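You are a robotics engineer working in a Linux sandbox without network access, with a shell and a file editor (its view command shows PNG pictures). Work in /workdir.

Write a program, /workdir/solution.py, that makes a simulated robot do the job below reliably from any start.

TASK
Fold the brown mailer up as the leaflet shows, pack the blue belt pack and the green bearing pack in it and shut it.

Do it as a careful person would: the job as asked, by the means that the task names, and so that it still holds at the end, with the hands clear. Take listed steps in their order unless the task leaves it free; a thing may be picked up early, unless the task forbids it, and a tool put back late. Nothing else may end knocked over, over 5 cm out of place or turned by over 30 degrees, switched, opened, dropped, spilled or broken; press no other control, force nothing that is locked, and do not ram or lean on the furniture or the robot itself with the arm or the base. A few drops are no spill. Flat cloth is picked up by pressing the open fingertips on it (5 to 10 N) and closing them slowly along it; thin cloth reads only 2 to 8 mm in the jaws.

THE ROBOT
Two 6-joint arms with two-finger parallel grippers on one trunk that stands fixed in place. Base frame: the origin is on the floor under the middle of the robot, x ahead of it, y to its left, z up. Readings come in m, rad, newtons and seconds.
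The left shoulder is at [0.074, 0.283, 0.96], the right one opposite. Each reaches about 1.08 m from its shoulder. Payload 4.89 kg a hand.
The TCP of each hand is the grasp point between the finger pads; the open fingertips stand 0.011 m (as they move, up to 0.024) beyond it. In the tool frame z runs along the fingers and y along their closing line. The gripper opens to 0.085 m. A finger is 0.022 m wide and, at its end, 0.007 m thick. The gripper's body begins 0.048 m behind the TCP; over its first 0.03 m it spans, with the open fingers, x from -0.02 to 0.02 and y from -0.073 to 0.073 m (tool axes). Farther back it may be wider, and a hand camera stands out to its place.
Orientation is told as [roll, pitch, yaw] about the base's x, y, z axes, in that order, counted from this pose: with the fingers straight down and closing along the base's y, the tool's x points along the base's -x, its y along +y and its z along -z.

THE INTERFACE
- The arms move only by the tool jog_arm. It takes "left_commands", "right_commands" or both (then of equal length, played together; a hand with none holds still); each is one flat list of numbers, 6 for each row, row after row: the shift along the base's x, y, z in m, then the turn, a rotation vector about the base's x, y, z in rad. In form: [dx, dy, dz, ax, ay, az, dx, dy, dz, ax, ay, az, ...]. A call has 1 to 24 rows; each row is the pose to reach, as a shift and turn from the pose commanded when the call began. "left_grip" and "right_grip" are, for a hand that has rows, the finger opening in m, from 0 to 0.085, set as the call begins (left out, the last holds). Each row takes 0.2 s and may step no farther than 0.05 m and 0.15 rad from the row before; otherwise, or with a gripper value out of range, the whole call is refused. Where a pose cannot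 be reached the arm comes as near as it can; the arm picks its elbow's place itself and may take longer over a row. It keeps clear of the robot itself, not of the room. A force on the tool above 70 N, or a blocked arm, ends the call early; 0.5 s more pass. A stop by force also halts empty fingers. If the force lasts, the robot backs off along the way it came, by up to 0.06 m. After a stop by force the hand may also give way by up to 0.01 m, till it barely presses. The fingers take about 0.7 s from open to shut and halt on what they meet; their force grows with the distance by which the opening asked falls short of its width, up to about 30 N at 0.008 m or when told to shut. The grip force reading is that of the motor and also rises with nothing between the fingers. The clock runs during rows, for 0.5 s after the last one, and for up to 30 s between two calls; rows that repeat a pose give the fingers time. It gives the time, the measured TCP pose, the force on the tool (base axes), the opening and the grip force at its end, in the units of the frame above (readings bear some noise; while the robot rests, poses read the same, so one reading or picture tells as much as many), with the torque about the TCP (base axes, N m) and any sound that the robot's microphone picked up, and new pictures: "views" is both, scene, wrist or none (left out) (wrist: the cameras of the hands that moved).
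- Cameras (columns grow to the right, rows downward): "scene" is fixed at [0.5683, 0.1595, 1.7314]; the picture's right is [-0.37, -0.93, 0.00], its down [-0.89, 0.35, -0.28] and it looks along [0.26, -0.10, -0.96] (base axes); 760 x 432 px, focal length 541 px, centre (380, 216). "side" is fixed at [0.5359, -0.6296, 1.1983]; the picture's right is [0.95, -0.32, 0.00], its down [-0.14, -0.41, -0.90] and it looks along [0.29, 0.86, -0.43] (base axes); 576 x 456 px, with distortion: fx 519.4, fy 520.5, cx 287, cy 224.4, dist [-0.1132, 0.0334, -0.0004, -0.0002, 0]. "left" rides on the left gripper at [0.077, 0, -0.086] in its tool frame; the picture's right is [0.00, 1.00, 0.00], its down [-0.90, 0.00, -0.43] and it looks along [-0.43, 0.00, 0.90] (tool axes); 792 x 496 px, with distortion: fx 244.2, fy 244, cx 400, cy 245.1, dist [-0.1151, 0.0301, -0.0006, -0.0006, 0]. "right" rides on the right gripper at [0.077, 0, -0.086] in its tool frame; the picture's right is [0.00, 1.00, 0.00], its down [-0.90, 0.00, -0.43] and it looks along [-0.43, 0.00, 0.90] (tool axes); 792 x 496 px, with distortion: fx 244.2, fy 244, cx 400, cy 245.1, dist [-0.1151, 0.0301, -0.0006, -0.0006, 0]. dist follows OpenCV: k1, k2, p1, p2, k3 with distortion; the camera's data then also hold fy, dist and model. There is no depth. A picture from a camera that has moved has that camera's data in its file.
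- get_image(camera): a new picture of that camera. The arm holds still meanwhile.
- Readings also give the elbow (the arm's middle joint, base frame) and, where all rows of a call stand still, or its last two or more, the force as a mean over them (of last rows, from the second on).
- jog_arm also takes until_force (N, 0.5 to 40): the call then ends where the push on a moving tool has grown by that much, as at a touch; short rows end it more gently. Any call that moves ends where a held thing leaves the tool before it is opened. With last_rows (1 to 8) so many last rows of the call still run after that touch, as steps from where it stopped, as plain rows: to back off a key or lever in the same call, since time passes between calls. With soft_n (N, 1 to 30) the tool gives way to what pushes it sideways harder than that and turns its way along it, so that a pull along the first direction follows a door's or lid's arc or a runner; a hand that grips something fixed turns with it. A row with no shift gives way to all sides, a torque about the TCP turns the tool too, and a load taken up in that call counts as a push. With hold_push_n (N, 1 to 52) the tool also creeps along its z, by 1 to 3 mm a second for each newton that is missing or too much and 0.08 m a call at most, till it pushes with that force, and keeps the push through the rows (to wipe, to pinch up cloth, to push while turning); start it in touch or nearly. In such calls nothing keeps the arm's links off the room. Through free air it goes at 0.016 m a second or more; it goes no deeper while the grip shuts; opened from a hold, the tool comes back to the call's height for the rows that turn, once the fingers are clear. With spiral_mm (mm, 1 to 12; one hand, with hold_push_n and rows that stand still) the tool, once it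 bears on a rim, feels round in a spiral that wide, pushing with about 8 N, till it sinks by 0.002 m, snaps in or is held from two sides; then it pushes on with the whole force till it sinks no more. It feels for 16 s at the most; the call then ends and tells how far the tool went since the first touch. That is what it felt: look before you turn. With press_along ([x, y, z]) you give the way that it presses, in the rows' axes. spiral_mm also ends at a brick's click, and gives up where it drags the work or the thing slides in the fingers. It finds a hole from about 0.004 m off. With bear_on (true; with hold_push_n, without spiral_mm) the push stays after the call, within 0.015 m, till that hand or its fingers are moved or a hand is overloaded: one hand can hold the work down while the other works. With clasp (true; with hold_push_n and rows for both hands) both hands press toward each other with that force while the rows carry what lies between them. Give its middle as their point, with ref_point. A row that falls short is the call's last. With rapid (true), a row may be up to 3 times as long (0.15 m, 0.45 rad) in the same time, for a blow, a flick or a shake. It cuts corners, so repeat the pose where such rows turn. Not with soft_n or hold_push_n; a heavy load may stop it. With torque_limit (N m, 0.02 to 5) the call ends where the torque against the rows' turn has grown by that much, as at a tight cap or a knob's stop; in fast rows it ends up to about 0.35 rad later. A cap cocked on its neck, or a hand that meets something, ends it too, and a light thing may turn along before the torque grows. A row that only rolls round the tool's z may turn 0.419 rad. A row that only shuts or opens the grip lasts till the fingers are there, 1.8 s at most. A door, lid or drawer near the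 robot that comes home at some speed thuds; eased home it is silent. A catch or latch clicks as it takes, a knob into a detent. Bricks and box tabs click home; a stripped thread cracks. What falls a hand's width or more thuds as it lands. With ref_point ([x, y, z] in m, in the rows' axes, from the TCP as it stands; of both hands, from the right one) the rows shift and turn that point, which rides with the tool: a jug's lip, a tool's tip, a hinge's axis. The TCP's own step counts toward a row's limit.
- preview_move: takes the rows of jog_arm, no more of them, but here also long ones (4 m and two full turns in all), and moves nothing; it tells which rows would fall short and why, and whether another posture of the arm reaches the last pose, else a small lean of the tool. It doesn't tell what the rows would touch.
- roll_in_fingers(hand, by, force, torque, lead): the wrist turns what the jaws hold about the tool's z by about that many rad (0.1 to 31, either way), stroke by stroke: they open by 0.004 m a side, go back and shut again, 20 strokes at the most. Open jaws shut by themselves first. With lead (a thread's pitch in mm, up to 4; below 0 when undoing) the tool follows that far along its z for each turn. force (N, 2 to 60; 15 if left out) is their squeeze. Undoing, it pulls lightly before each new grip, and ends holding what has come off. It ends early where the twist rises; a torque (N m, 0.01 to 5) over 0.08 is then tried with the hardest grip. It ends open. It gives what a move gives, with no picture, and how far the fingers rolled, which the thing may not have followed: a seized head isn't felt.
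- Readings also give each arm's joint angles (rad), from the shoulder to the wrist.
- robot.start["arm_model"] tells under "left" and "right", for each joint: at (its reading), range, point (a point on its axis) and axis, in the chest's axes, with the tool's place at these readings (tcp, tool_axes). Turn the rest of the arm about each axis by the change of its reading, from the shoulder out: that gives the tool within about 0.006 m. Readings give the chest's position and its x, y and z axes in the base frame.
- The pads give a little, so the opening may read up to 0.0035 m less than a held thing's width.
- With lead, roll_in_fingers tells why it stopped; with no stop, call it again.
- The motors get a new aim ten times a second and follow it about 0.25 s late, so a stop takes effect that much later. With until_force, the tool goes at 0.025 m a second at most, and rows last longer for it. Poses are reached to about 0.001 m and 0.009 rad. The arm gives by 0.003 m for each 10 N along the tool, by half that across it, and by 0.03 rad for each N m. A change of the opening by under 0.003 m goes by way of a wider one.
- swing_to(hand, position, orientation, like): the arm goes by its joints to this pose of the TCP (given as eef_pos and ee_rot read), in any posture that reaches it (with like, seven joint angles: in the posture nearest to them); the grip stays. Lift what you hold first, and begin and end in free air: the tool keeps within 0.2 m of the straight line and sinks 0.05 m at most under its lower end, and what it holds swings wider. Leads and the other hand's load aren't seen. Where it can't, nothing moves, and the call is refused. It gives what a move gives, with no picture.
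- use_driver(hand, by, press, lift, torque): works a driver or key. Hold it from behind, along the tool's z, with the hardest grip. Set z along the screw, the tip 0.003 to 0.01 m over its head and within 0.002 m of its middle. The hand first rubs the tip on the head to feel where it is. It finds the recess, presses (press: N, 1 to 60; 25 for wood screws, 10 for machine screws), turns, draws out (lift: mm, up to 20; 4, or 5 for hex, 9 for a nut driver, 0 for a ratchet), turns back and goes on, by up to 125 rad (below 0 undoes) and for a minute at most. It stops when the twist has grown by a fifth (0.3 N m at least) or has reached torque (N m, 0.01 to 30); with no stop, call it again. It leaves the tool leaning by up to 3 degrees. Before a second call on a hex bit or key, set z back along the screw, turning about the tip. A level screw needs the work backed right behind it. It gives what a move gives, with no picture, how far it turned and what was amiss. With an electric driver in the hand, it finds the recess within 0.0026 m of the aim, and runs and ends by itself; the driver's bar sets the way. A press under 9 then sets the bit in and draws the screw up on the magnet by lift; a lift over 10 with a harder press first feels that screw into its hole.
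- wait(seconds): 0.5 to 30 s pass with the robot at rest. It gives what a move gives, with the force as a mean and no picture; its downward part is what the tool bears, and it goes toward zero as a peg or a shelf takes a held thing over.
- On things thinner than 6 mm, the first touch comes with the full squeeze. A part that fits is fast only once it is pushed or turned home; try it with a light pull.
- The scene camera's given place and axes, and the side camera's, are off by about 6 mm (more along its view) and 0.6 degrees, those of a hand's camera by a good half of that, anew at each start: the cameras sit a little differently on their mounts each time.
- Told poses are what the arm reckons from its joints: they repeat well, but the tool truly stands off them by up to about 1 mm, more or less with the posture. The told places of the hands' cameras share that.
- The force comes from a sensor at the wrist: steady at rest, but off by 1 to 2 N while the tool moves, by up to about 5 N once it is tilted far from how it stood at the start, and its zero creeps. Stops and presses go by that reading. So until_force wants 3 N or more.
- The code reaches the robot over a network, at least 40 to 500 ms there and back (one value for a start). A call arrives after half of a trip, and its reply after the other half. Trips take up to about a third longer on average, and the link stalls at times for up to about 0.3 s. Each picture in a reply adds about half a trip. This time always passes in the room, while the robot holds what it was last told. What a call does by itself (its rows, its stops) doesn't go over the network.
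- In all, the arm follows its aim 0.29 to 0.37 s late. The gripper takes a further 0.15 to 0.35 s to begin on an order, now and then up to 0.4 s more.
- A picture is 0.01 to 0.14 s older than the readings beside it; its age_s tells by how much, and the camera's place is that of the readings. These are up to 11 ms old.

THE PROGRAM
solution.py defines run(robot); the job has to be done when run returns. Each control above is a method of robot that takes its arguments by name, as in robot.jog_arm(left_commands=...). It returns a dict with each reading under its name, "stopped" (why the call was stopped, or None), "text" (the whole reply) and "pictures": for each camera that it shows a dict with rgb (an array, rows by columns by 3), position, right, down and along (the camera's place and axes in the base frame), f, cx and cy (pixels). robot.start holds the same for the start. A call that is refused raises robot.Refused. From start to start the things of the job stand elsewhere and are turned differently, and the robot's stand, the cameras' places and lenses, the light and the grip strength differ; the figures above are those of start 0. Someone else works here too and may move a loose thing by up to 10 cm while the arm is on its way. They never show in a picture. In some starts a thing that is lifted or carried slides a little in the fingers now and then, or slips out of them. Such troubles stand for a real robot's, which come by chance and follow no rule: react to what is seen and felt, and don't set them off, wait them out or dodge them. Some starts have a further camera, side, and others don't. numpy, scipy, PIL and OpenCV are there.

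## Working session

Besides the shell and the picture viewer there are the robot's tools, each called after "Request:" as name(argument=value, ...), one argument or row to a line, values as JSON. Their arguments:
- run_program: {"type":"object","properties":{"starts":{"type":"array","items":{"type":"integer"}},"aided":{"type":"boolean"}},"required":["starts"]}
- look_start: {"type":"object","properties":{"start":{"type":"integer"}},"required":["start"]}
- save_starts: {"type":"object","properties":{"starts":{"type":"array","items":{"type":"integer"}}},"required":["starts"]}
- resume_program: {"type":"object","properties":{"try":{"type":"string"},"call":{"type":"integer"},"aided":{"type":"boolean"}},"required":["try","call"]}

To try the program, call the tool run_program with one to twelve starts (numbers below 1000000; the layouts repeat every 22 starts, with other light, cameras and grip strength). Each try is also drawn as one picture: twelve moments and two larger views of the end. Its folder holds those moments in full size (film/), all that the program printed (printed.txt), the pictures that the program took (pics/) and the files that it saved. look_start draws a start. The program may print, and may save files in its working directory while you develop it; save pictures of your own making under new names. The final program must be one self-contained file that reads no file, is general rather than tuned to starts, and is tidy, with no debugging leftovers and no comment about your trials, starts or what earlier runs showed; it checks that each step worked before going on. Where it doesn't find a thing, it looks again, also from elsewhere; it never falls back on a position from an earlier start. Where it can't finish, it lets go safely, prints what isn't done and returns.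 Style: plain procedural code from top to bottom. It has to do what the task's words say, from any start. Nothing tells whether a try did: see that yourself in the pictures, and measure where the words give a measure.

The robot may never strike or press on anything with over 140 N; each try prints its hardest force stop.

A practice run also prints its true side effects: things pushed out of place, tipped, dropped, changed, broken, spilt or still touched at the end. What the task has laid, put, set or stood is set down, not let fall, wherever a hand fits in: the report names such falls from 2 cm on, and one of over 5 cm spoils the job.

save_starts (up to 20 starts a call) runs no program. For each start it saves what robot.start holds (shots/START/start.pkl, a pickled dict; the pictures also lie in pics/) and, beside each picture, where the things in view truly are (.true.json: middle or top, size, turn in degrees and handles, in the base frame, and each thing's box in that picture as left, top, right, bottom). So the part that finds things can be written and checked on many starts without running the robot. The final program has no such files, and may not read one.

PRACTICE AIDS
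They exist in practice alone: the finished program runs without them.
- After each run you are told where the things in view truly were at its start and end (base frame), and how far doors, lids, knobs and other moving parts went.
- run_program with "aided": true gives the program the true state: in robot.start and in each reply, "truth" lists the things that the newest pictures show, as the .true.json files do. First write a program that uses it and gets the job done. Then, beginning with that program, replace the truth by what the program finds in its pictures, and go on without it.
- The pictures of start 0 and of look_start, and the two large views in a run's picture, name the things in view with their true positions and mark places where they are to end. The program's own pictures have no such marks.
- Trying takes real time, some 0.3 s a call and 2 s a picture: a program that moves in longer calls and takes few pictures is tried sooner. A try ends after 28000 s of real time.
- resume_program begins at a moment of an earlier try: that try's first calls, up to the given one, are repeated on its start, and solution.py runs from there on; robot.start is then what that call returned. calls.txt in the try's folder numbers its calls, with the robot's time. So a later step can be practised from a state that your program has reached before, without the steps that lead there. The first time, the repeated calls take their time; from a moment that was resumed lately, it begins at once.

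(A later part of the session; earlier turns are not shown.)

View /workdir/w/sc0.png

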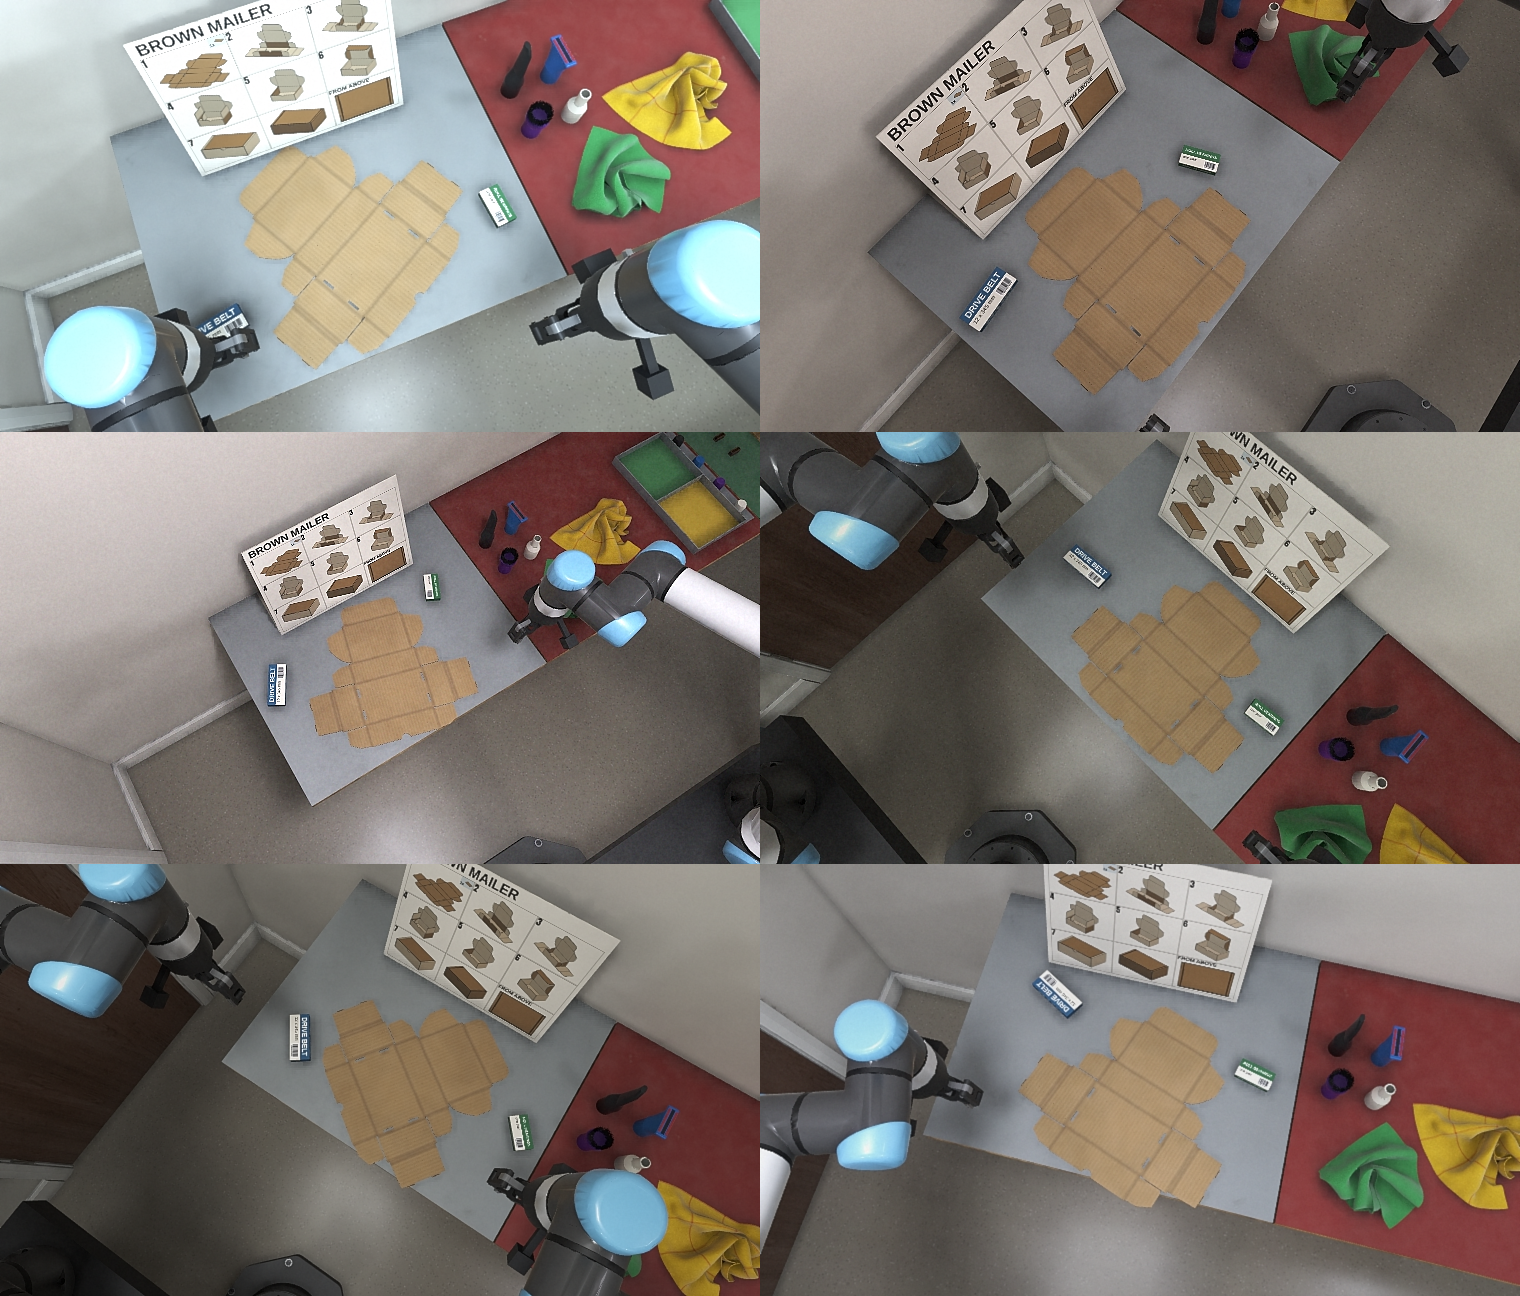

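View /workdir/w/sc1.png

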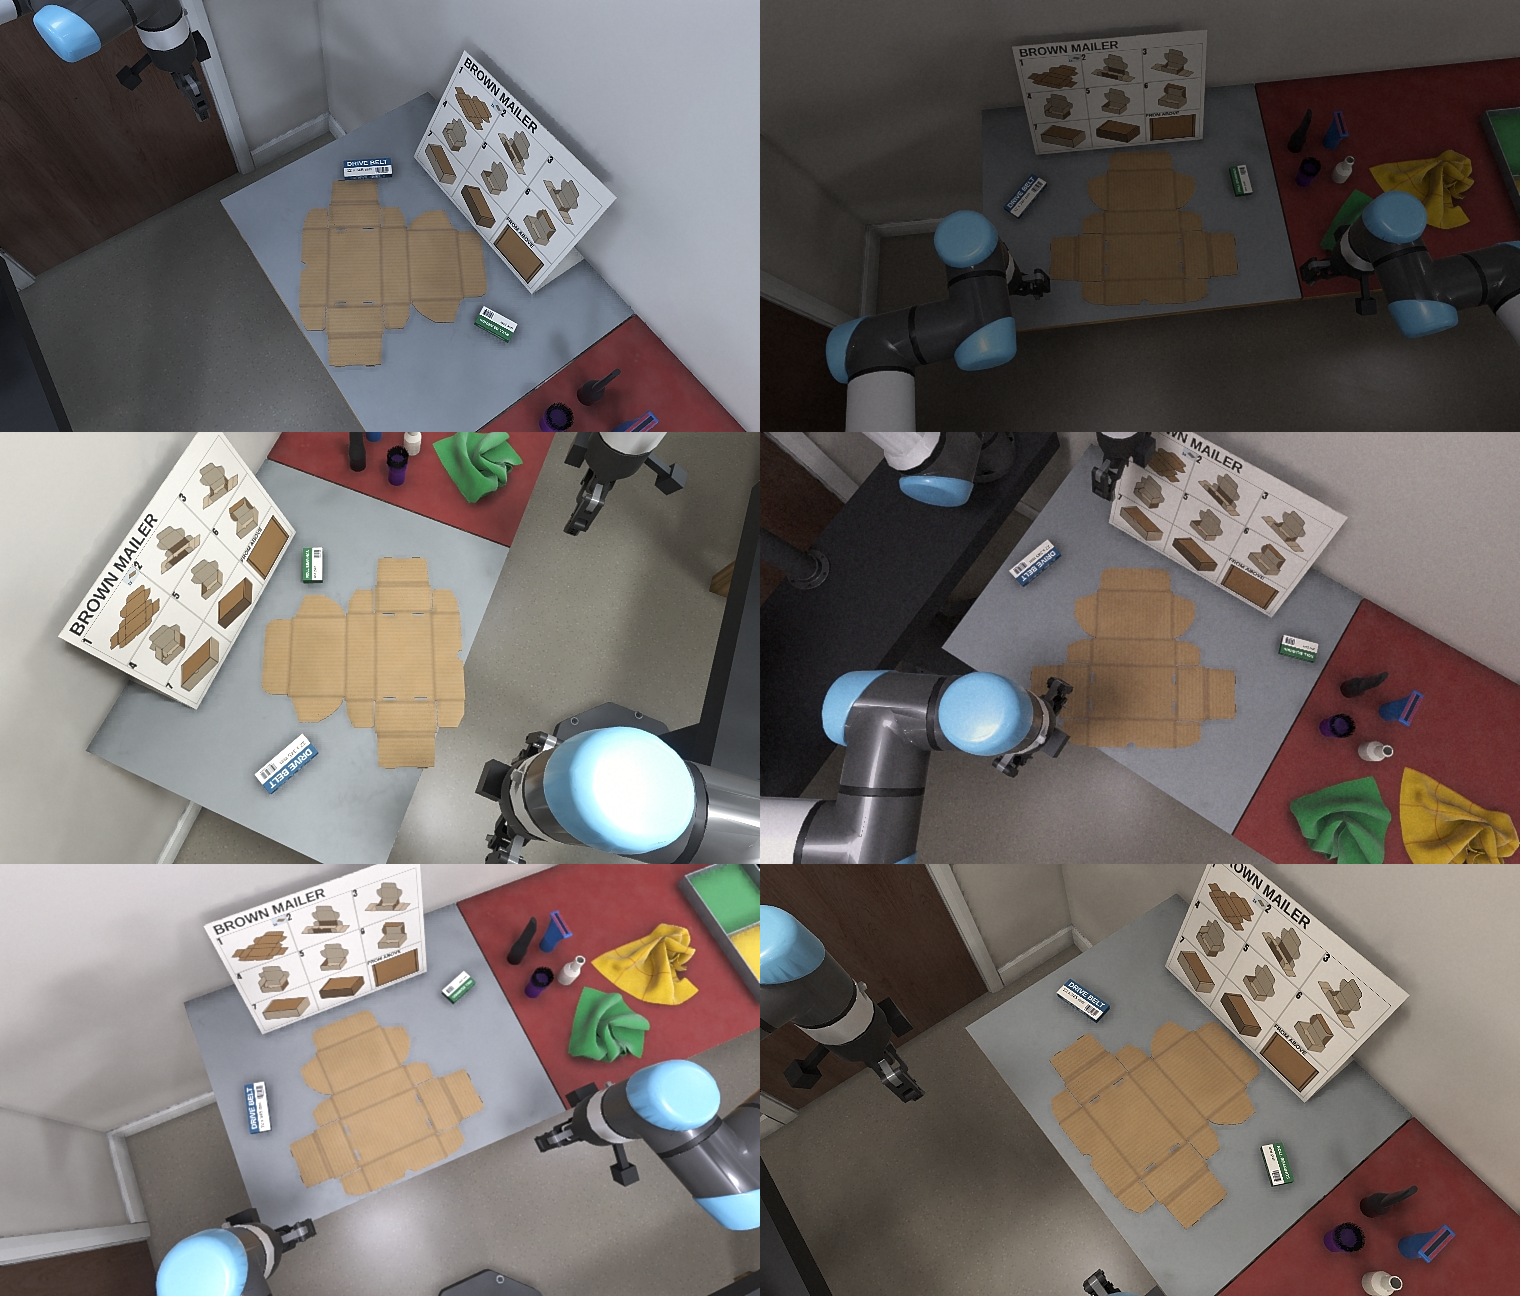

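View /workdir/w/sc2.png

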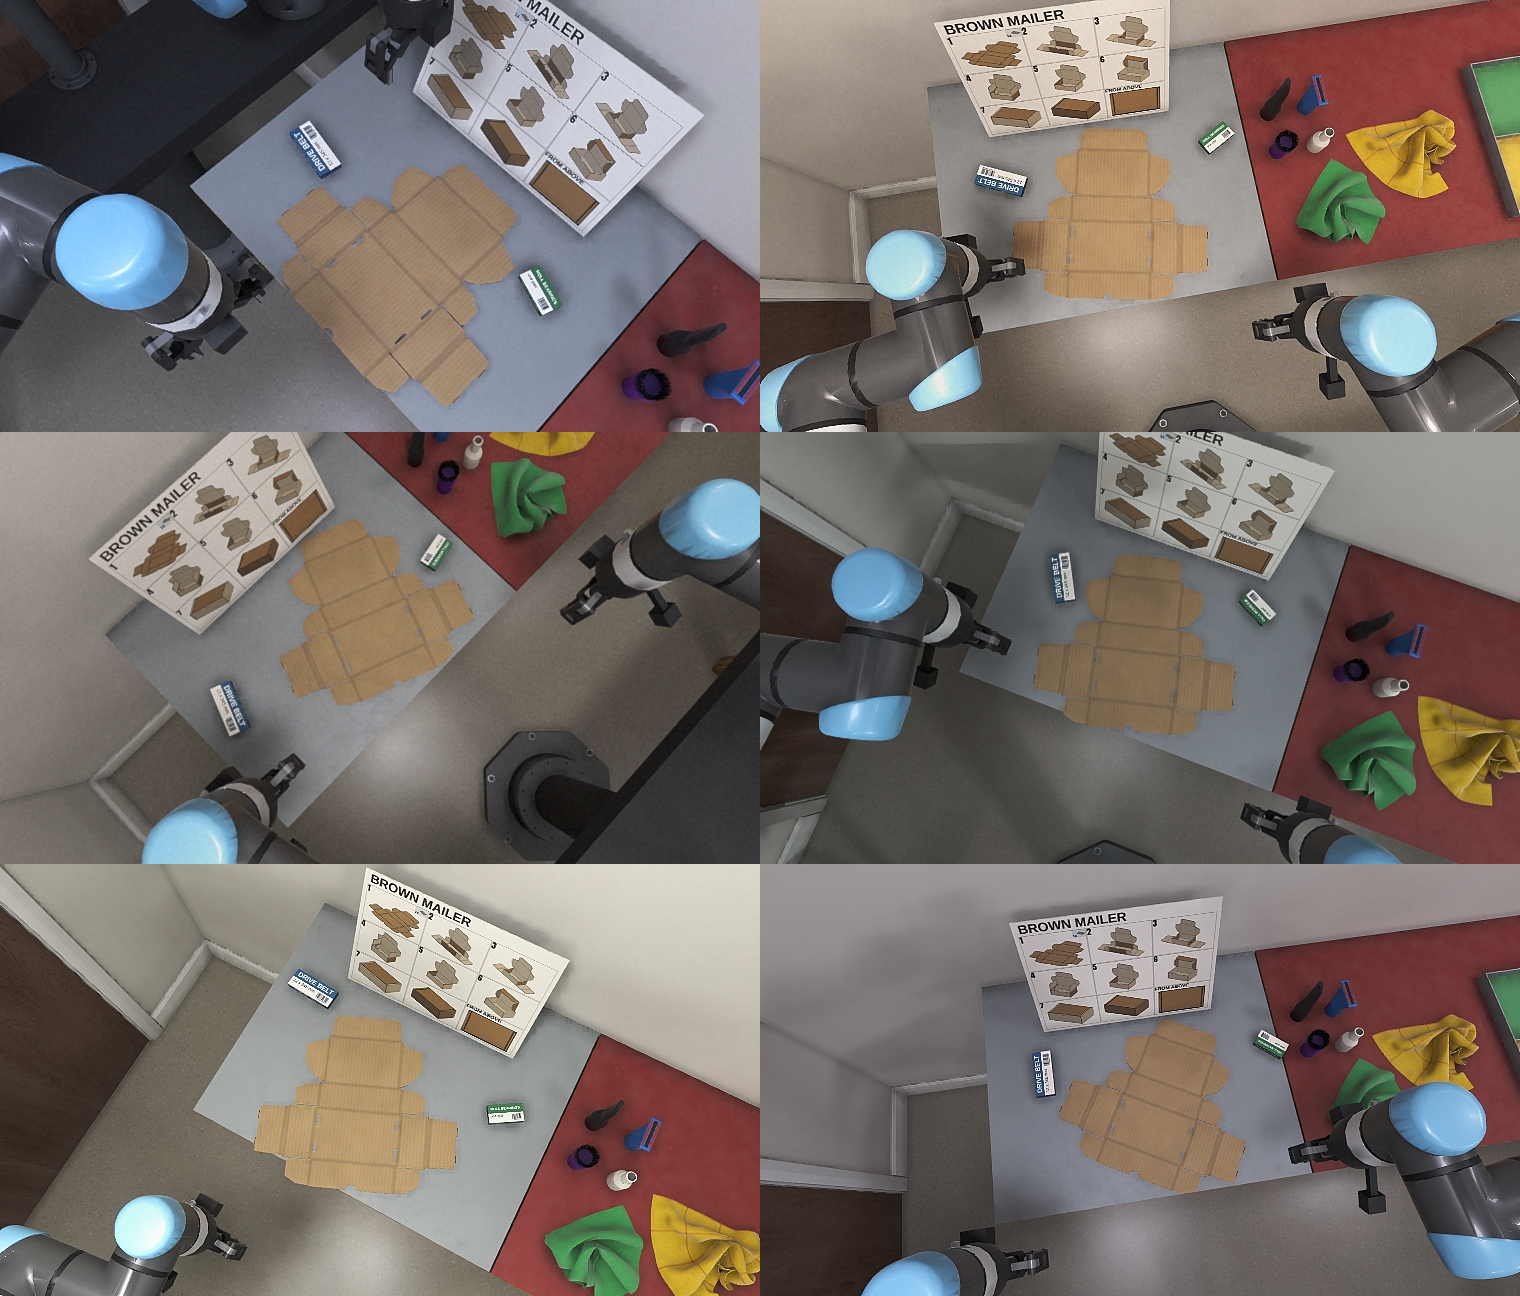

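View /workdir/w/sc3.png

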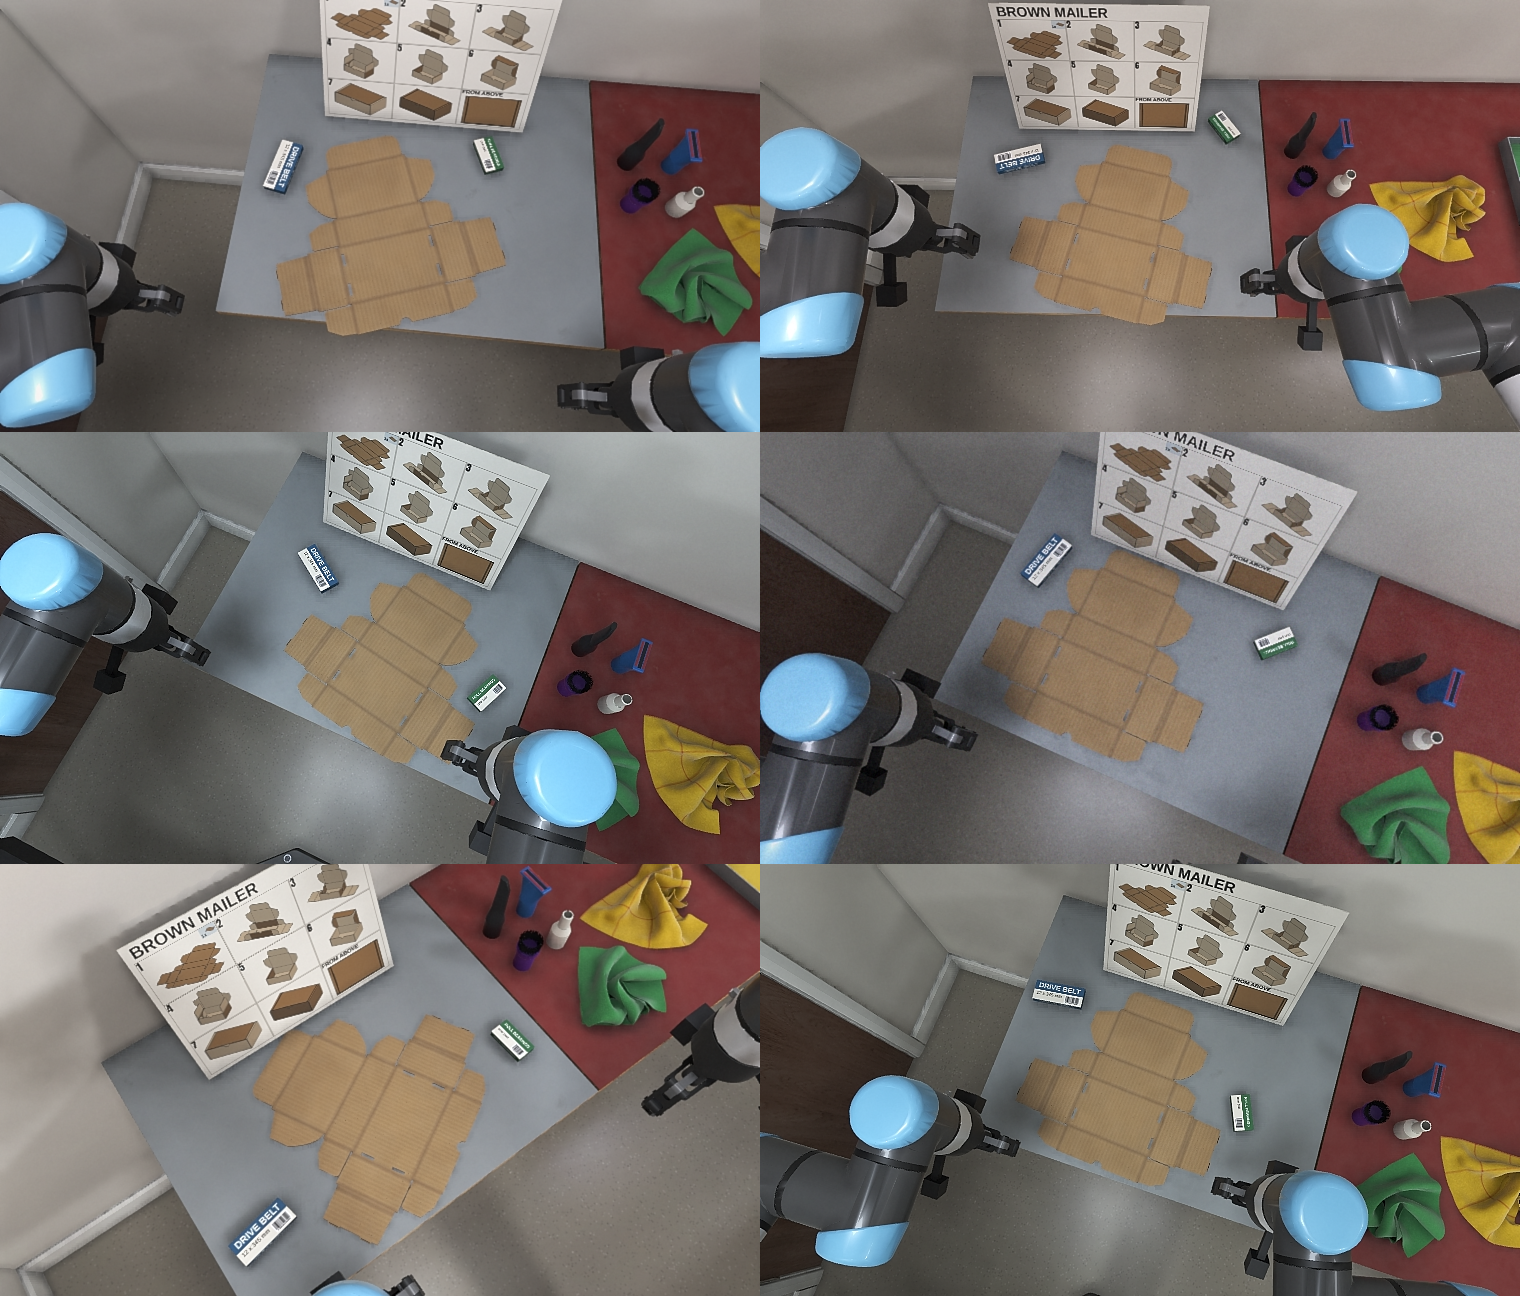

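```bash
cd /workdir; cat > w/cam.py <<'EOF'
import numpy as np, cv2, pickle, json
def project(cam, P):
    P=np.asarray(P,float)
    d=P-np.array(cam['position'])
    x=d@np.array(cam['right']); y=d@np.array(cam['down']); z=d@np.array(cam['along'])
    z=np.where(z<1e-4,1e-4,z)
    x=x/z;y=y/z
    if cam.get('dist') is not None:
        k1,k2,p1,p2,k3=cam['dist']
        r2=x*x+y*y
        g=1+k1*r2+k2*r2*r2+k3*r2**3
        x,y=x*g+2*p1*x*y+p2*(r2+2*x*x), y*g+p1*(r2+2*y*y)+2*p2*x*y
    return np.stack([cam['f']*x+cam['cx'],cam.get('fy',cam['f'])*y+cam['cy']],-1)
def ortho(cam, o, ex, ey, xr, yr, res):
    xs=np.arange(xr[0],xr[1],res); ys=np.arange(yr[1],yr[0],-res)
    X,Y=np.meshgrid(xs,ys)
    P=np.array(o)+X[...,None]*np.array(ex)+Y[...,None]*np.array(ey)
    uv=project(cam,P).astype(np.float32)
    return cv2.remap(cam['rgb'],uv[...,0],uv[...,1],cv2.INTER_CUBIC)
def load(s):
    d=pickle.load(open(f'/workdir/shots/{s}/start.pkl','rb'))
    T={}
    for c in d['pictures']:
        for t in json.load(open(f'/workdir/shots/{s}/pics/000_{c}.true.json'))['things']:
            T[t['name']]=t
    return d,T
EOF
cd w; python3 -c "
from cam import *
allT={}
for s in range(24):
    d,T=load(s)
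    m=T['brown mailer']; c=np.array(m['centre']); a=np.radians(m['yaw'])
    ex=np.array([np.cos(a),np.sin(a),0]); ey=np.array([-np.sin(a),np.cos(a),0])
    for k,t in T.items():
        if k.startswith('brown'):
            for f in ('centre','pivot','top','handles'):
                if f in t:
                    p=np.array(t[f]).reshape(-1,3)[0]-c
                    allT.setdefault((k,f),[]).append([p@ex,p@ey,p[2]])
            if 'shut_open' in t: allT.setdefault((k,'so'),[]).append(np.array(t['shut_open']+[t['now']])/1000)
for k,v in sorted(allT.items()): print(k,len(v),np.round(np.mean(v,0)*1000,1))
d,T=load(12)
m=T['brown mailer']; c=np.array(m['centre']); c[2]=0.743;a=np.radians(m['yaw'])
ex=np.array([np.cos(a),np.sin(a),0]); ey=np.array([-np.sin(a),np.cos(a),0])
im=ortho(d['pictures']['scene'],c,ex,ey,(-.25,.25),(-.15,.32),0.0005)
cv2.imwrite('o.png',im[...,::-1])
im=ortho(d['pictures']['scene'],[0.58,0.52,0.883],[1,0,0],[0,np.sin(0.47),np.cos(0.47)],(-.25,.25),(-.19,.19),0.0004)
cv2.imwrite('leaf.png',im[...,::-1])
"
```

```text
('brown mailer', 'centre') 24 [0. 0. 0.]
('brown mailer back wall', 'centre') 11 [ 0.1 85.6  0. ]
('brown mailer back wall', 'pivot') 11 [ 0.1 56.7  0. ]
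('brown mailer back wall', 'so') 11 [90.  0.  0.]
('brown mailer front wall', 'centre') 20 [ -0.2 -85.1   0. ]
('brown mailer front wall', 'pivot') 20 [ -0.1 -56.4   0. ]
('brown mailer front wall', 'so') 20 [90.  0.  0.]
('brown mailer inside', 'top') 24 [0. 4. 2.]
('brown mailer left back ear', 'centre') 16 [-114.6   84.8    0. ]
('brown mailer left back ear', 'handles') 16 [-133.9   80.9    0. ]
('brown mailer left back ear', 'pivot') 16 [-89.7  86.7   0. ]
('brown mailer left back ear', 'so') 16 [90.  0.  0.]
('brown mailer left front ear', 'centre') 23 [-115.2  -83.6    0. ]
('brown mailer left front ear', 'handles') 23 [-134.6  -79.7    0. ]
('brown mailer left front ear', 'pivot') 23 [-90.2 -85.9   0. ]
('brown mailer left front ear', 'so') 23 [90.  0.  0.]
('brown mailer left inner wall', 'centre') 22 [-186.7    0.7    0. ]
('brown mailer left inner wall', 'handles') 22 [-207.4    0.7    0. ]
('brown mailer left inner wall', 'pivot') 22 [-158.2    0.5    0. ]
('brown mailer left inner wall', 'so') 22 [90.  0.  0.]
('brown mailer left lid wing', 'centre') 8 [-102.7  171.1    0. ]
('brown mailer left lid wing', 'handles') 8 [-122.4  182.8    0. ]
('brown mailer left lid wing', 'pivot') 8 [-81.6 168.3   0. ]
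('brown mailer left lid wing', 'so') 8 [90.  0.  0.]
('brown mailer left outer wall', 'centre') 22 [-122.4    0.4    0. ]
('brown mailer left outer wall', 'pivot') 22 [-93.4   0.3   0. ]
('brown mailer left outer wall', 'so') 22 [90.  0.  0.]
('brown mailer left wall top', 'centre') 22 [-155.     0.5    0. ]
('brown mailer left wall top', 'pivot') 22 [-151.3    0.6    0. ]
('brown mailer left wall top', 'so') 22 [90.  0.  0.]
('brown mailer lid', 'centre') 4 [  0.5 169.5   0. ]
('brown mailer lid', 'pivot') 4 [  0.4 114.5   0. ]
('brown mailer lid', 'so') 4 [90.  0.  0.]
('brown mailer right back ear', 'centre') 11 [115.2  83.9   0. ]
('brown mailer right back ear', 'handles') 11 [134.6  80.    0. ]
('brown mailer right back ear', 'pivot') 11 [90.1 86.   0. ]
('brown mailer right back ear', 'so') 11 [90.  0.  0.]
('brown mailer right front ear', 'centre') 22 [114.6 -84.3   0. ]
('brown mailer right front ear', 'handles') 22 [134.2 -80.6   0. ]
('brown mailer right front ear', 'pivot') 22 [ 89.7 -86.4   0. ]
('brown mailer right front ear', 'so') 22 [90.  0.  0.]
('brown mailer right inner wall', 'centre') 17 [186.7  -0.4   0. ]
('brown mailer right inner wall', 'handles') 17 [207.5  -0.4   0. ]
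('brown mailer right inner wall', 'pivot') 17 [158.1  -0.4   0. ]
('brown mailer right inner wall', 'so') 17 [90.  0.  0.]
('brown mailer right lid wing', 'centre') 5 [103.9 169.8   0. ]
('brown mailer right lid wing', 'handles') 5 [123.6 181.5   0. ]
('brown mailer right lid wing', 'pivot') 5 [ 82.3 167.6   0. ]
('brown mailer right lid wing', 'so') 5 [90.  0.  0.]
('brown mailer right outer wall', 'centre') 19 [122.6  -0.3   0. ]
('brown mailer right outer wall', 'pivot') 19 [93.3 -0.2  0. ]
('brown mailer right outer wall', 'so') 19 [90.  0.  0.]
('brown mailer right wall top', 'centre') 19 [ 1.548e+02 -1.000e-01  0.000e+00]
('brown mailer right wall top', 'pivot') 19 [151.3  -0.3   0. ]
('brown mailer right wall top', 'so') 19 [90.  0.  0.]
('brown mailer tuck flap', 'centre') 2 [  0.4 249.8   0. ]
('brown mailer tuck flap', 'handles') 2 [  0.6 267.5   0. ]
('brown mailer tuck flap', 'pivot') 2 [2.00e-01 2.24e+02 0.00e+00]
('brown mailer tuck flap', 'so') 2 [90.  0.  0.]
```

View /workdir/w/o.png

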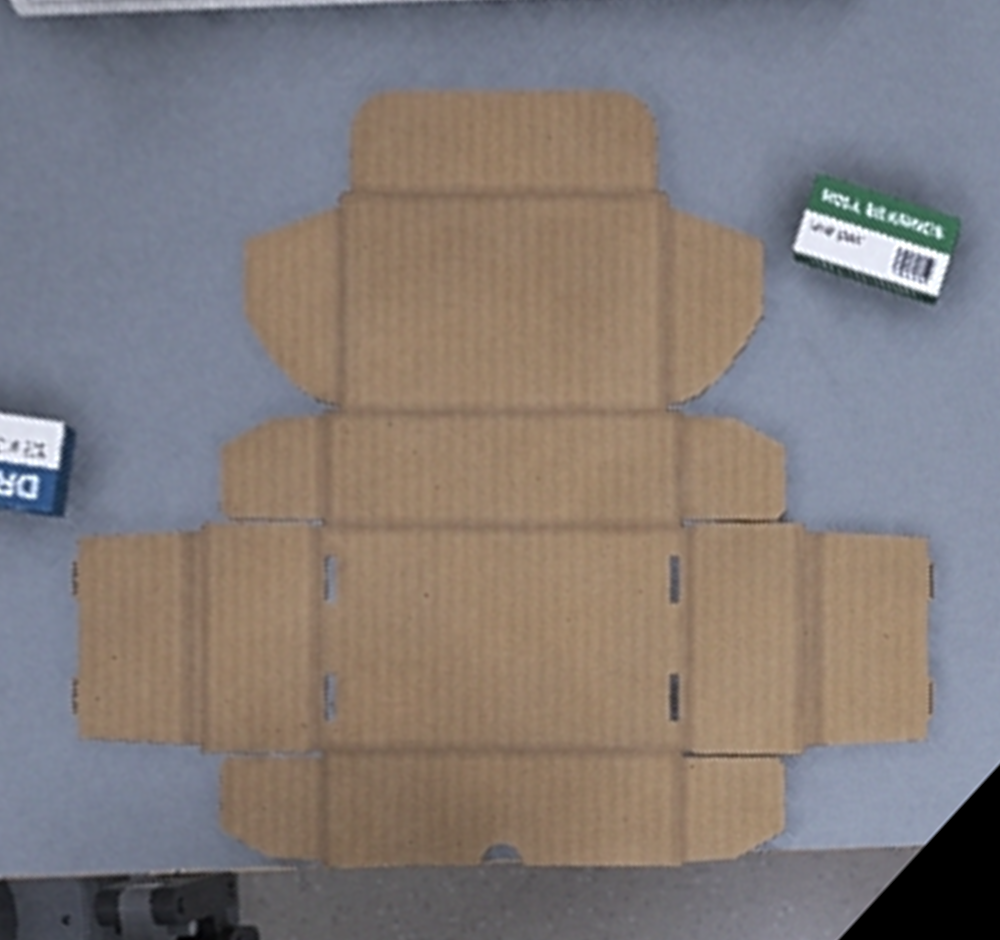

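View /workdir/w/leaf.png

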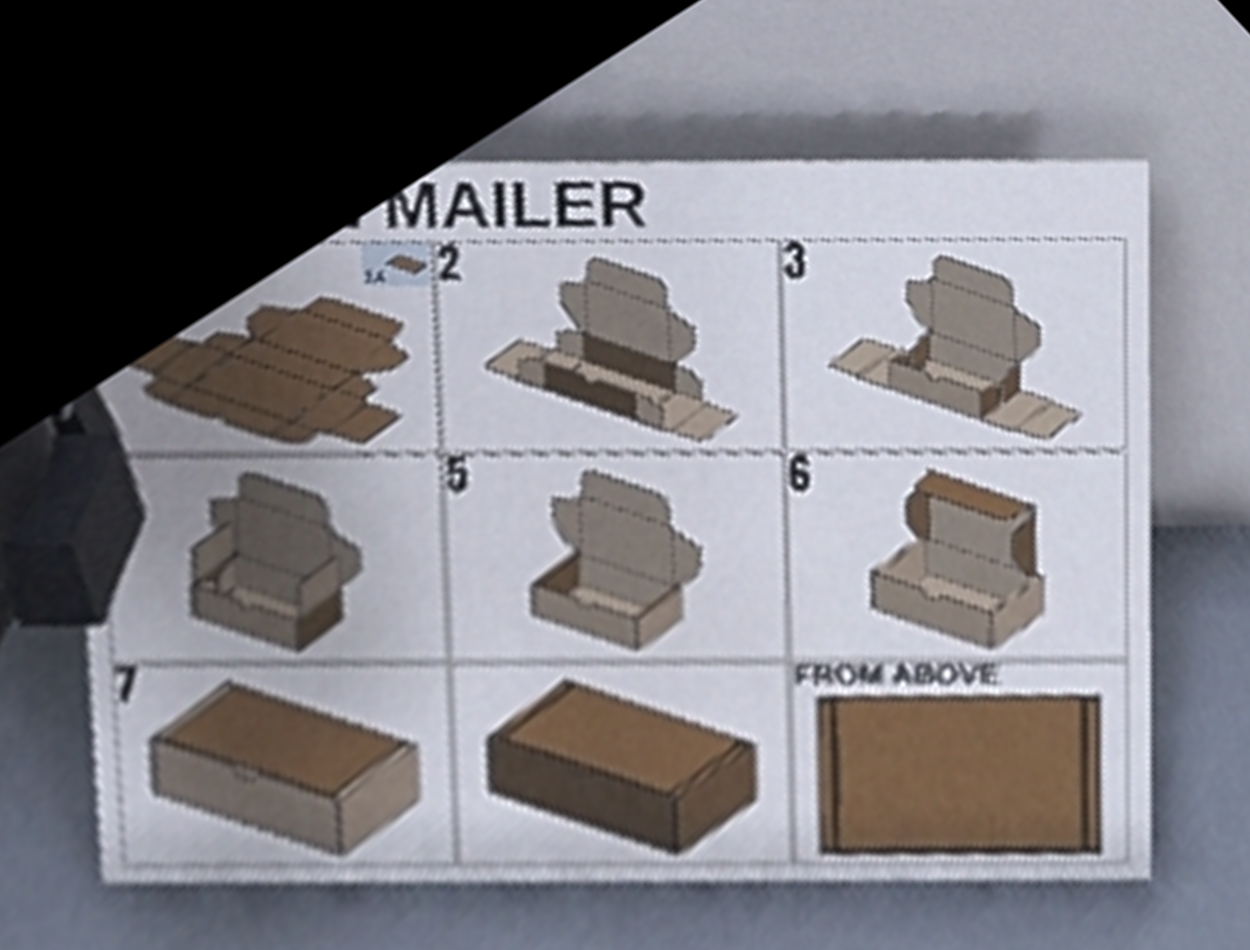

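```bash
cd /workdir; python3 -c "import mujoco" ; which gcc g++ cc; python3 -V
cat > w/lib0.py <<'EOF'
import numpy as np, cv2, json, time
from scipy.spatial.transform import Rotation as Rot
np.set_printoptions(precision=4, suppress=True, linewidth=200)
R0=np.diag([-1.,1.,-1.])
S={}
def rv(v): return Rot.from_rotvec(v).as_matrix()
def unit(v):
    v=np.asarray(v,float); return v/np.linalg.norm(v)
def pose_of(r,h):
    return np.array(r[h+'_eef_pos'],float), Rot.from_euler('xyz',r[h+'_ee_rot']).as_matrix()@R0
def init(robot):
    S['robot']=robot; S['r']=robot.start
    S['cmd']={h:pose_of(robot.start,h) for h in('left','right')}
    S['T']={}
    truth(robot.start)
def truth(r):
    t=r.get('truth')
    if t is None: return
    if isinstance(t,dict): t=t.get('things',t)
    S['seen']=[x['name'] for x in t]
    for x in t: S['T'][x['name']]=x
def frame():
    m=S['T']['brown mailer']; a=np.radians(m['yaw'])
    S['o']=np.array([m['centre'][0],m['centre'][1],0.740]); S['M']=rv([0,0,a])
def W(p): return S['o']+S['M']@(np.asarray(p,float)/1000)
def L(p): return S['M'].T@(np.asarray(p,float)-S['o'])*1000
def ori(z,x):
    z=unit(z); x=np.asarray(x,float); x=unit(x-z*(x@z))
    return S['M']@np.stack([x,np.cross(z,x),z],1)
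def tip(p,R,off=(0,0,24)):
    return W(p)-R@(np.asarray(off,float)/1000), R
def angles(cams=('scene',),tag=''):
    seen=[]
    for c in cams:
        r=S['robot'].get_image(camera=c); truth(r); seen+=S['seen']
    m=S['T']['brown mailer']
    print('   ANG',tag,'t=%.1f'%r['time_s'] if 'time_s' in r else '',np.round(L(m['centre']),1),m['yaw'],m['tilt'],{k[13:]:v['now'] for k,v in S['T'].items() if 'now' in v and k in seen and abs(v['now'])>0.5})
def rep(tag=''):
    r=S['r']; s='%s t=%.1f'%(tag,r['time_s'])
    for h in('left','right'):
        p,R=pose_of(r,h)
        s+=' | %s tip %s F %s w %.1f'%(h[0],np.round(L(p+R[:,2]*0.024),1),np.round(S['M'].T@np.array(r[h+'_force']),1),r[h+'_grip_width']*1000)
    print(s,'STOP:'+str(r['stopped']) if r['stopped'] else '', [v for k,v in r.items() if 'sound' in k or 'heard' in k] or '')
def move(left=None,right=None,step=0.04,astep=0.14,lg=None,rg=None,hold=0,**kw):
    paths={h:(p if isinstance(p,list) else [p]) for h,p in(('left',left),('right',right)) if p is not None}
    n=max(len(p) for p in paths.values())
    rows={h:[] for h in paths}; cur={h:S['cmd'][h] for h in paths}
    for i in range(n):
        tg={h:paths[h][min(i,len(paths[h])-1)] for h in paths}
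        dr={h:Rot.from_matrix(tg[h][1]@cur[h][1].T).as_rotvec() for h in paths}
        k=max(1,max(int(np.ceil(max(np.linalg.norm(tg[h][0]-cur[h][0])/step,np.linalg.norm(dr[h])/astep)-1e-6)) for h in paths))
        for h in paths:
            for j in range(1,k+1):
                rows[h].append((cur[h][0]+(tg[h][0]-cur[h][0])*j/k, rv(dr[h]*j/k)@cur[h][1]))
        cur=tg
    for h in paths: rows[h]+=[rows[h][-1]]*hold
    N=len(next(iter(rows.values())))
    for i in range(0,N,24):
        a=dict(kw)
        for h in paths:
            p0,Q=S['cmd'][h]
            a[h+'_commands']=[float(v) for p,R in rows[h][i:i+24] for v in np.r_[p-p0,Rot.from_matrix(R@Q.T).as_rotvec()]]
        if lg is not None: a['left_grip']=lg
        if rg is not None: a['right_grip']=rg
        r=S['robot'].jog_arm(**a); S['r']=r; truth(r)
        for h in paths: S['cmd'][h]=rows[h][min(i+23,N-1)]
        if r['stopped']:
            for h in paths: S['cmd'][h]=pose_of(r,h)
            break
    return r
def shift(h,d):
    p,R=S['cmd'][h]; return p+S['M']@(np.asarray(d,float)/1000),R
def sd(a): return np.sin(np.radians(a))
def cd(a): return np.cos(np.radians(a))
EOF
cat > w/e1.py <<'EOF'
def run(robot):
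    init(robot); frame()
    print(type(robot.start['truth']), [k for k in robot.start])
    RL=ori([sd(30),0,-cd(30)],[0,-1,0])
    RR=ori([0,0,-1],[0,-1,0])
    r=move(left=tip([-50,0,60],RL),right=tip([60,-135,60],RR),lg=0,rg=0); rep('above')
    print(r['text']); print([k for k in r])
    r=move(left=tip([-50,0,0],RL),until_force=6); rep('touch')
    print(r['text'])
    move(left=shift('left',[0,0,-1]),hold=2); rep('press')
    r=move(right=tip([60,-132,-10],RR),until_force=4); rep('rtouch')
    move(right=shift('right',[0,0,0]),hold=2); rep('still')
    move(right=tip([60,-130,1],RR),hold=2); rep('low')
    for y in (-127,-126,-125,-124,-123):
        move(right=tip([60,y,1],RR),hold=2); rep('push')
    for a in (5,10,20,30,45,60,75,90):
        rr=55.5
        move(right=tip([60,-56.5-rr*cd(a)-11,1+rr*sd(a)*0.9],RR),hold=2); rep('arc%d'%a)
        if a in(10,30,90): angles()
    move(right=shift('right',[0,-50,0]),hold=2); rep('back'); angles(('scene','side','right','left'))
    robot.wait(seconds=20); angles()
EOF
cat w/lib0.py w/e1.py > solution.py
```

```text
Python 3.13.15which: no gcc in (/usr/local/sbin:/usr/local/bin:/usr/sbin:/usr/bin:/sbin:/bin)
which: no g++ in (/usr/local/sbin:/usr/local/bin:/usr/sbin:/usr/bin:/sbin:/bin)
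which: no cc in (/usr/local/sbin:/usr/local/bin:/usr/sbin:/usr/bin:/sbin:/bin)
```

Request:
run_program(
  starts=[3],
  aided=true,
)

```text
start 3: the program ran to its end; ended at 57 s after 29 calls; force stops 0; side effects: mailer is still touched; picture: runs/003_start3/film.png
truly, at the start (base frame, m): brown mailer middle [0.745, 0.05, 0.741], turned -90.0 degrees; blue belt pack middle [0.836, 0.354, 0.748], turned -87.0 degrees; brown mailer inside top [0.749, 0.05, 0.743], turned -90.0 degrees; green bearing pack middle [0.858, -0.163, 0.748], turned -85.0 degrees; green cloth middle [0.738, -0.399, 0.755], its own corners [[0.784, -0.355, 0.741], [0.672, -0.386, 0.741], [0.655, -0.457, 0.741], [0.863, -0.426, 0.741]], 30% lying open; brown mailer left inner wall middle [0.745, 0.236, 0.741], turned to 0.0 degrees (shut 90.0, open 0.0); brown mailer right inner wall middle [0.746, -0.137, 0.741], turned to 0.0 degrees (shut 90.0, open 0.0); brown mailer left wall top middle [0.745, 0.205, 0.741], turned to 0.0 degrees (shut 90.0, open 0.0); brown mailer right wall top middle [0.746, -0.105, 0.741], turned to 0.0 degrees (shut 90.0, open 0.0); purple dusting nozzle middle [0.902, -0.305, 0.779], turned -90.0 degrees; brown mailer left outer wall middle [0.745, 0.172, 0.741], turned to -0.0 degrees (shut 90.0, open 0.0); brown mailer right front ear middle [0.661, -0.065, 0.741], turned to -0.0 degrees (shut 90.0, open 0.0); brown mailer left front ear middle [0.661, 0.164, 0.741], turned to -0.0 degrees (shut 90.0, open 0.0); brown mailer right outer wall middle [0.746, -0.073, 0.741], turned to -0.0 degrees (shut 90.0, open 0.0); white narrow nozzle middle [0.902, -0.395, 0.782], turned -90.0 degrees; brown mailer left back ear middle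 [0.829, 0.165, 0.741], turned to 0.0 degrees (shut 90.0, open 0.0)
truly, at the end (base frame, m): brown mailer middle [0.747, 0.05, 0.741], turned -89.0 degrees; blue belt pack middle [0.836, 0.354, 0.748], turned -87.0 degrees; brown mailer inside top [0.751, 0.05, 0.743], turned -89.0 degrees; green bearing pack middle [0.858, -0.163, 0.748], turned -85.0 degrees; brown mailer left outer wall middle [0.746, 0.172, 0.741], turned to 0.0 degrees (shut 90.0, open 0.0); brown mailer left wall top middle [0.745, 0.205, 0.741], turned to -0.0 degrees (shut 90.0, open 0.0); brown mailer front wall middle [0.662, 0.049, 0.742], turned to 0.0 degrees (shut 90.0, open 0.0); brown mailer right front ear middle [0.664, -0.066, 0.742], turned to -0.0 degrees (shut 90.0, open 0.0); brown mailer left front ear middle [0.662, 0.164, 0.742], turned to 0.0 degrees (shut 90.0, open 0.0); brown mailer left back ear middle [0.83, 0.166, 0.741], turned to 0.0 degrees (shut 90.0, open 0.0); brown mailer back wall middle [0.833, 0.051, 0.741], turned to 0.0 degrees (shut 90.0, open 0.0); brown mailer left inner wall middle [0.745, 0.236, 0.741], turned to 0.0 degrees (shut 90.0, open 0.0); brown mailer right outer wall middle [0.748, -0.073, 0.741], turned to -0.0 degrees (shut 90.0, open 0.0); brown mailer right wall top middle [0.749, -0.105, 0.741], turned to -0.0 degrees (shut 90.0, open 0.0); brown mailer left lid wing middle [0.916, 0.155, 0.741], turned to 0.0 degrees (shut 90.0, open 0.0); brown mailer lid middle [0.916, 0.052, 0.741], turned to -0.0 degrees (shut 90.0, open 0.0)
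truly, parts that move: brown mailer left inner wall turns from 90 (shut) to 0 (open) degrees: 0 at the start, 0 to 0 on the way, 0 at the end; brown mailer right inner wall turns from 90 (shut) to 0 (open) degrees: 0 at the start, 0 to 0 on the way, 0 at the end; brown mailer left wall top turns from 90 (shut) to 0 (open) degrees: 0 at the start, 0 to 0 on the way, -0 at the end; brown mailer right wall top turns from 90 (shut) to 0 (open) degrees: 0 at the start, 0 to 0 on the way, -0 at the end; brown mailer left outer wall turns from 90 (shut) to 0 (open) degrees: -0 at the start, -0 to -0 on the way, 0 at the end; brown mailer right front ear turns from 90 (shut) to 0 (open) degrees: -0 at the start, -0 to -0 on the way, -0 at the end; brown mailer left front ear turns from 90 (shut) to 0 (open) degrees: -0 at the start, -0 to -0 on the way, 0 at the end; brown mailer right outer wall turns from 90 (shut) to 0 (open) degrees: -0 at the start, -0 to -0 on the way, -0 at the end
  -0.6   4.7] F [-0.1 -0.7  2.6] w 0.0 | r tip [  60.3 -134.9   59.6] F [-0.1  0.3  0. ] w 0.0  
rtouch t=11.0 | l tip [-50.4  -0.7   4.9] F [-0.1 -0.5  0.7] w 0.0 | r tip [  60.8 -132.3   -0.1] F [-0.1  0.4  1.3] w 0.0 STOP:stopped in row 2 (right hand): the force on the tool changed by as much as was asked; the commanded pose now lies on the row's line, as far along as the tool got 
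still t=12.4 | l tip [-50.4  -0.7   4.9] F [-0.3 -1.4  0.4] w 0.0 | r tip [  60.8 -132.4   -0.1] F [-0.1 -0.1  0.6] w 0.0  
low t=13.7 | l tip [-50.3  -0.7   4.9] F [-0.6 -1.4  0.6] w 0.0 | r tip [  59.5 -129.7    0.5] F [0.4 0.3 0.3] w 0.0  
push t=15.1 | l tip [-50.3  -0.7   4.9] F [-0.3 -1.1  0.6] w 0.0 | r tip [  59.2 -126.8    0.8] F [ 0.5  0.5 -0.4] w 0.0  
push t=16.5 | l tip [-50.3  -0.7   4.9] F [-0.4 -0.8  0.7] w 0.0 | r tip [  59.8 -126.3    0.8] F [ 0.3  0.3 -0.7] w 0.0  
push t=17.9 | l tip [-50.3  -0.7   4.9] F [-0.3 -0.8  0.5] w 0.0 | r tip [  59.1 -125.6    0.7] F [ 0.3 -0.3  0.1] w 0.0  
push t=19.3 | l tip [-50.4  -0.6   4.9] F [-0.3 -0.4  0.3] w 0.0 | r tip [  59.4 -124.2    0.6] F [-0.1 -0.4  0.2] w 0.0  
push t=20.7 | l tip [-50.4  -0.7   4.9] F [-0.2 -1.1  0.4] w 0.0 | r tip [  59.2 -123.     1. ] F [ 0.3 -0.   0.3] w 0.0  
arc5 t=22.1 | l tip [-50.4  -0.7   4.9] F [-0.1 -1.1  0.4] w 0.0 | r tip [  59.4 -122.9    5. ] F [0.  0.2 0. ] w 0.0  
arc10 t=23.5 | l tip [-50.4  -0.7   4.9] F [-0.2 -1.2  0.9] w 0.0 | r tip [  59.1 -123.     9.6] F [ 0.2 -0.1 -0.1] w 0.0  
   ANG   [0. 2. 1.] -89.0 0 {}
arc20 t=25.1 | l tip [-50.4  -0.7   5. ] F [-0.4 -1.2  0.2] w 0.0 | r tip [  59.5 -120.1   18.1] F [ 0.4 -0.5 -0.6] w 0.0  
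arc30 t=26.5 | l tip [-50.3  -0.7   4.9] F [-0.2 -1.3  0.5] w 0.0 | r tip [  59.5 -115.2   25.7] F [ 0.4  0.4 -0.6] w 0.0  
   ANG   [0. 2. 1.] -89.0 0 {}
arc45 t=28.3 | l tip [-50.4  -0.7   4.9] F [-0.7 -1.5  0.3] w 0.0 | r tip [  59.9 -107.3   36. ] F [0.6 0.4 0.2] w 0.0  
arc60 t=29.7 | l tip [-50.3  -0.7   4.9] F [-0.2 -1.   0.1] w 0.0 | r tip [ 59.3 -95.6  44.1] F [ 0.7 -0.2 -0.9] w 0.0  
arc75 t=31.1 | l tip [-50.3  -0.7   4.9] F [ 0.1 -1.   0.4] w 0.0 | r tip [ 59.3 -82.   49. ] F [-0.1 -0.1 -0.1] w 0.0  
arc90 t=32.5 | l tip [-50.3  -0.7   4.9] F [-0.1 -1.3  0.4] w 0.0 | r tip [ 59.3 -67.7  50.7] F [ 0.8  1.  -0.4] w 0.0  
   ANG   [0. 2. 1.] -89.0 0 {}
back t=34.4 | l tip [-50.3  -0.6   5. ] F [-0.7 -1.2  0.2] w 0.0 | r tip [  59.3 -117.6   51.1] F [ 0.5  0.2 -0.3] w 0.0  
   ANG   [0. 2. 1.] -89.0 0 {}
   ANG   [0. 2. 1.] -89.0 0 {}
```

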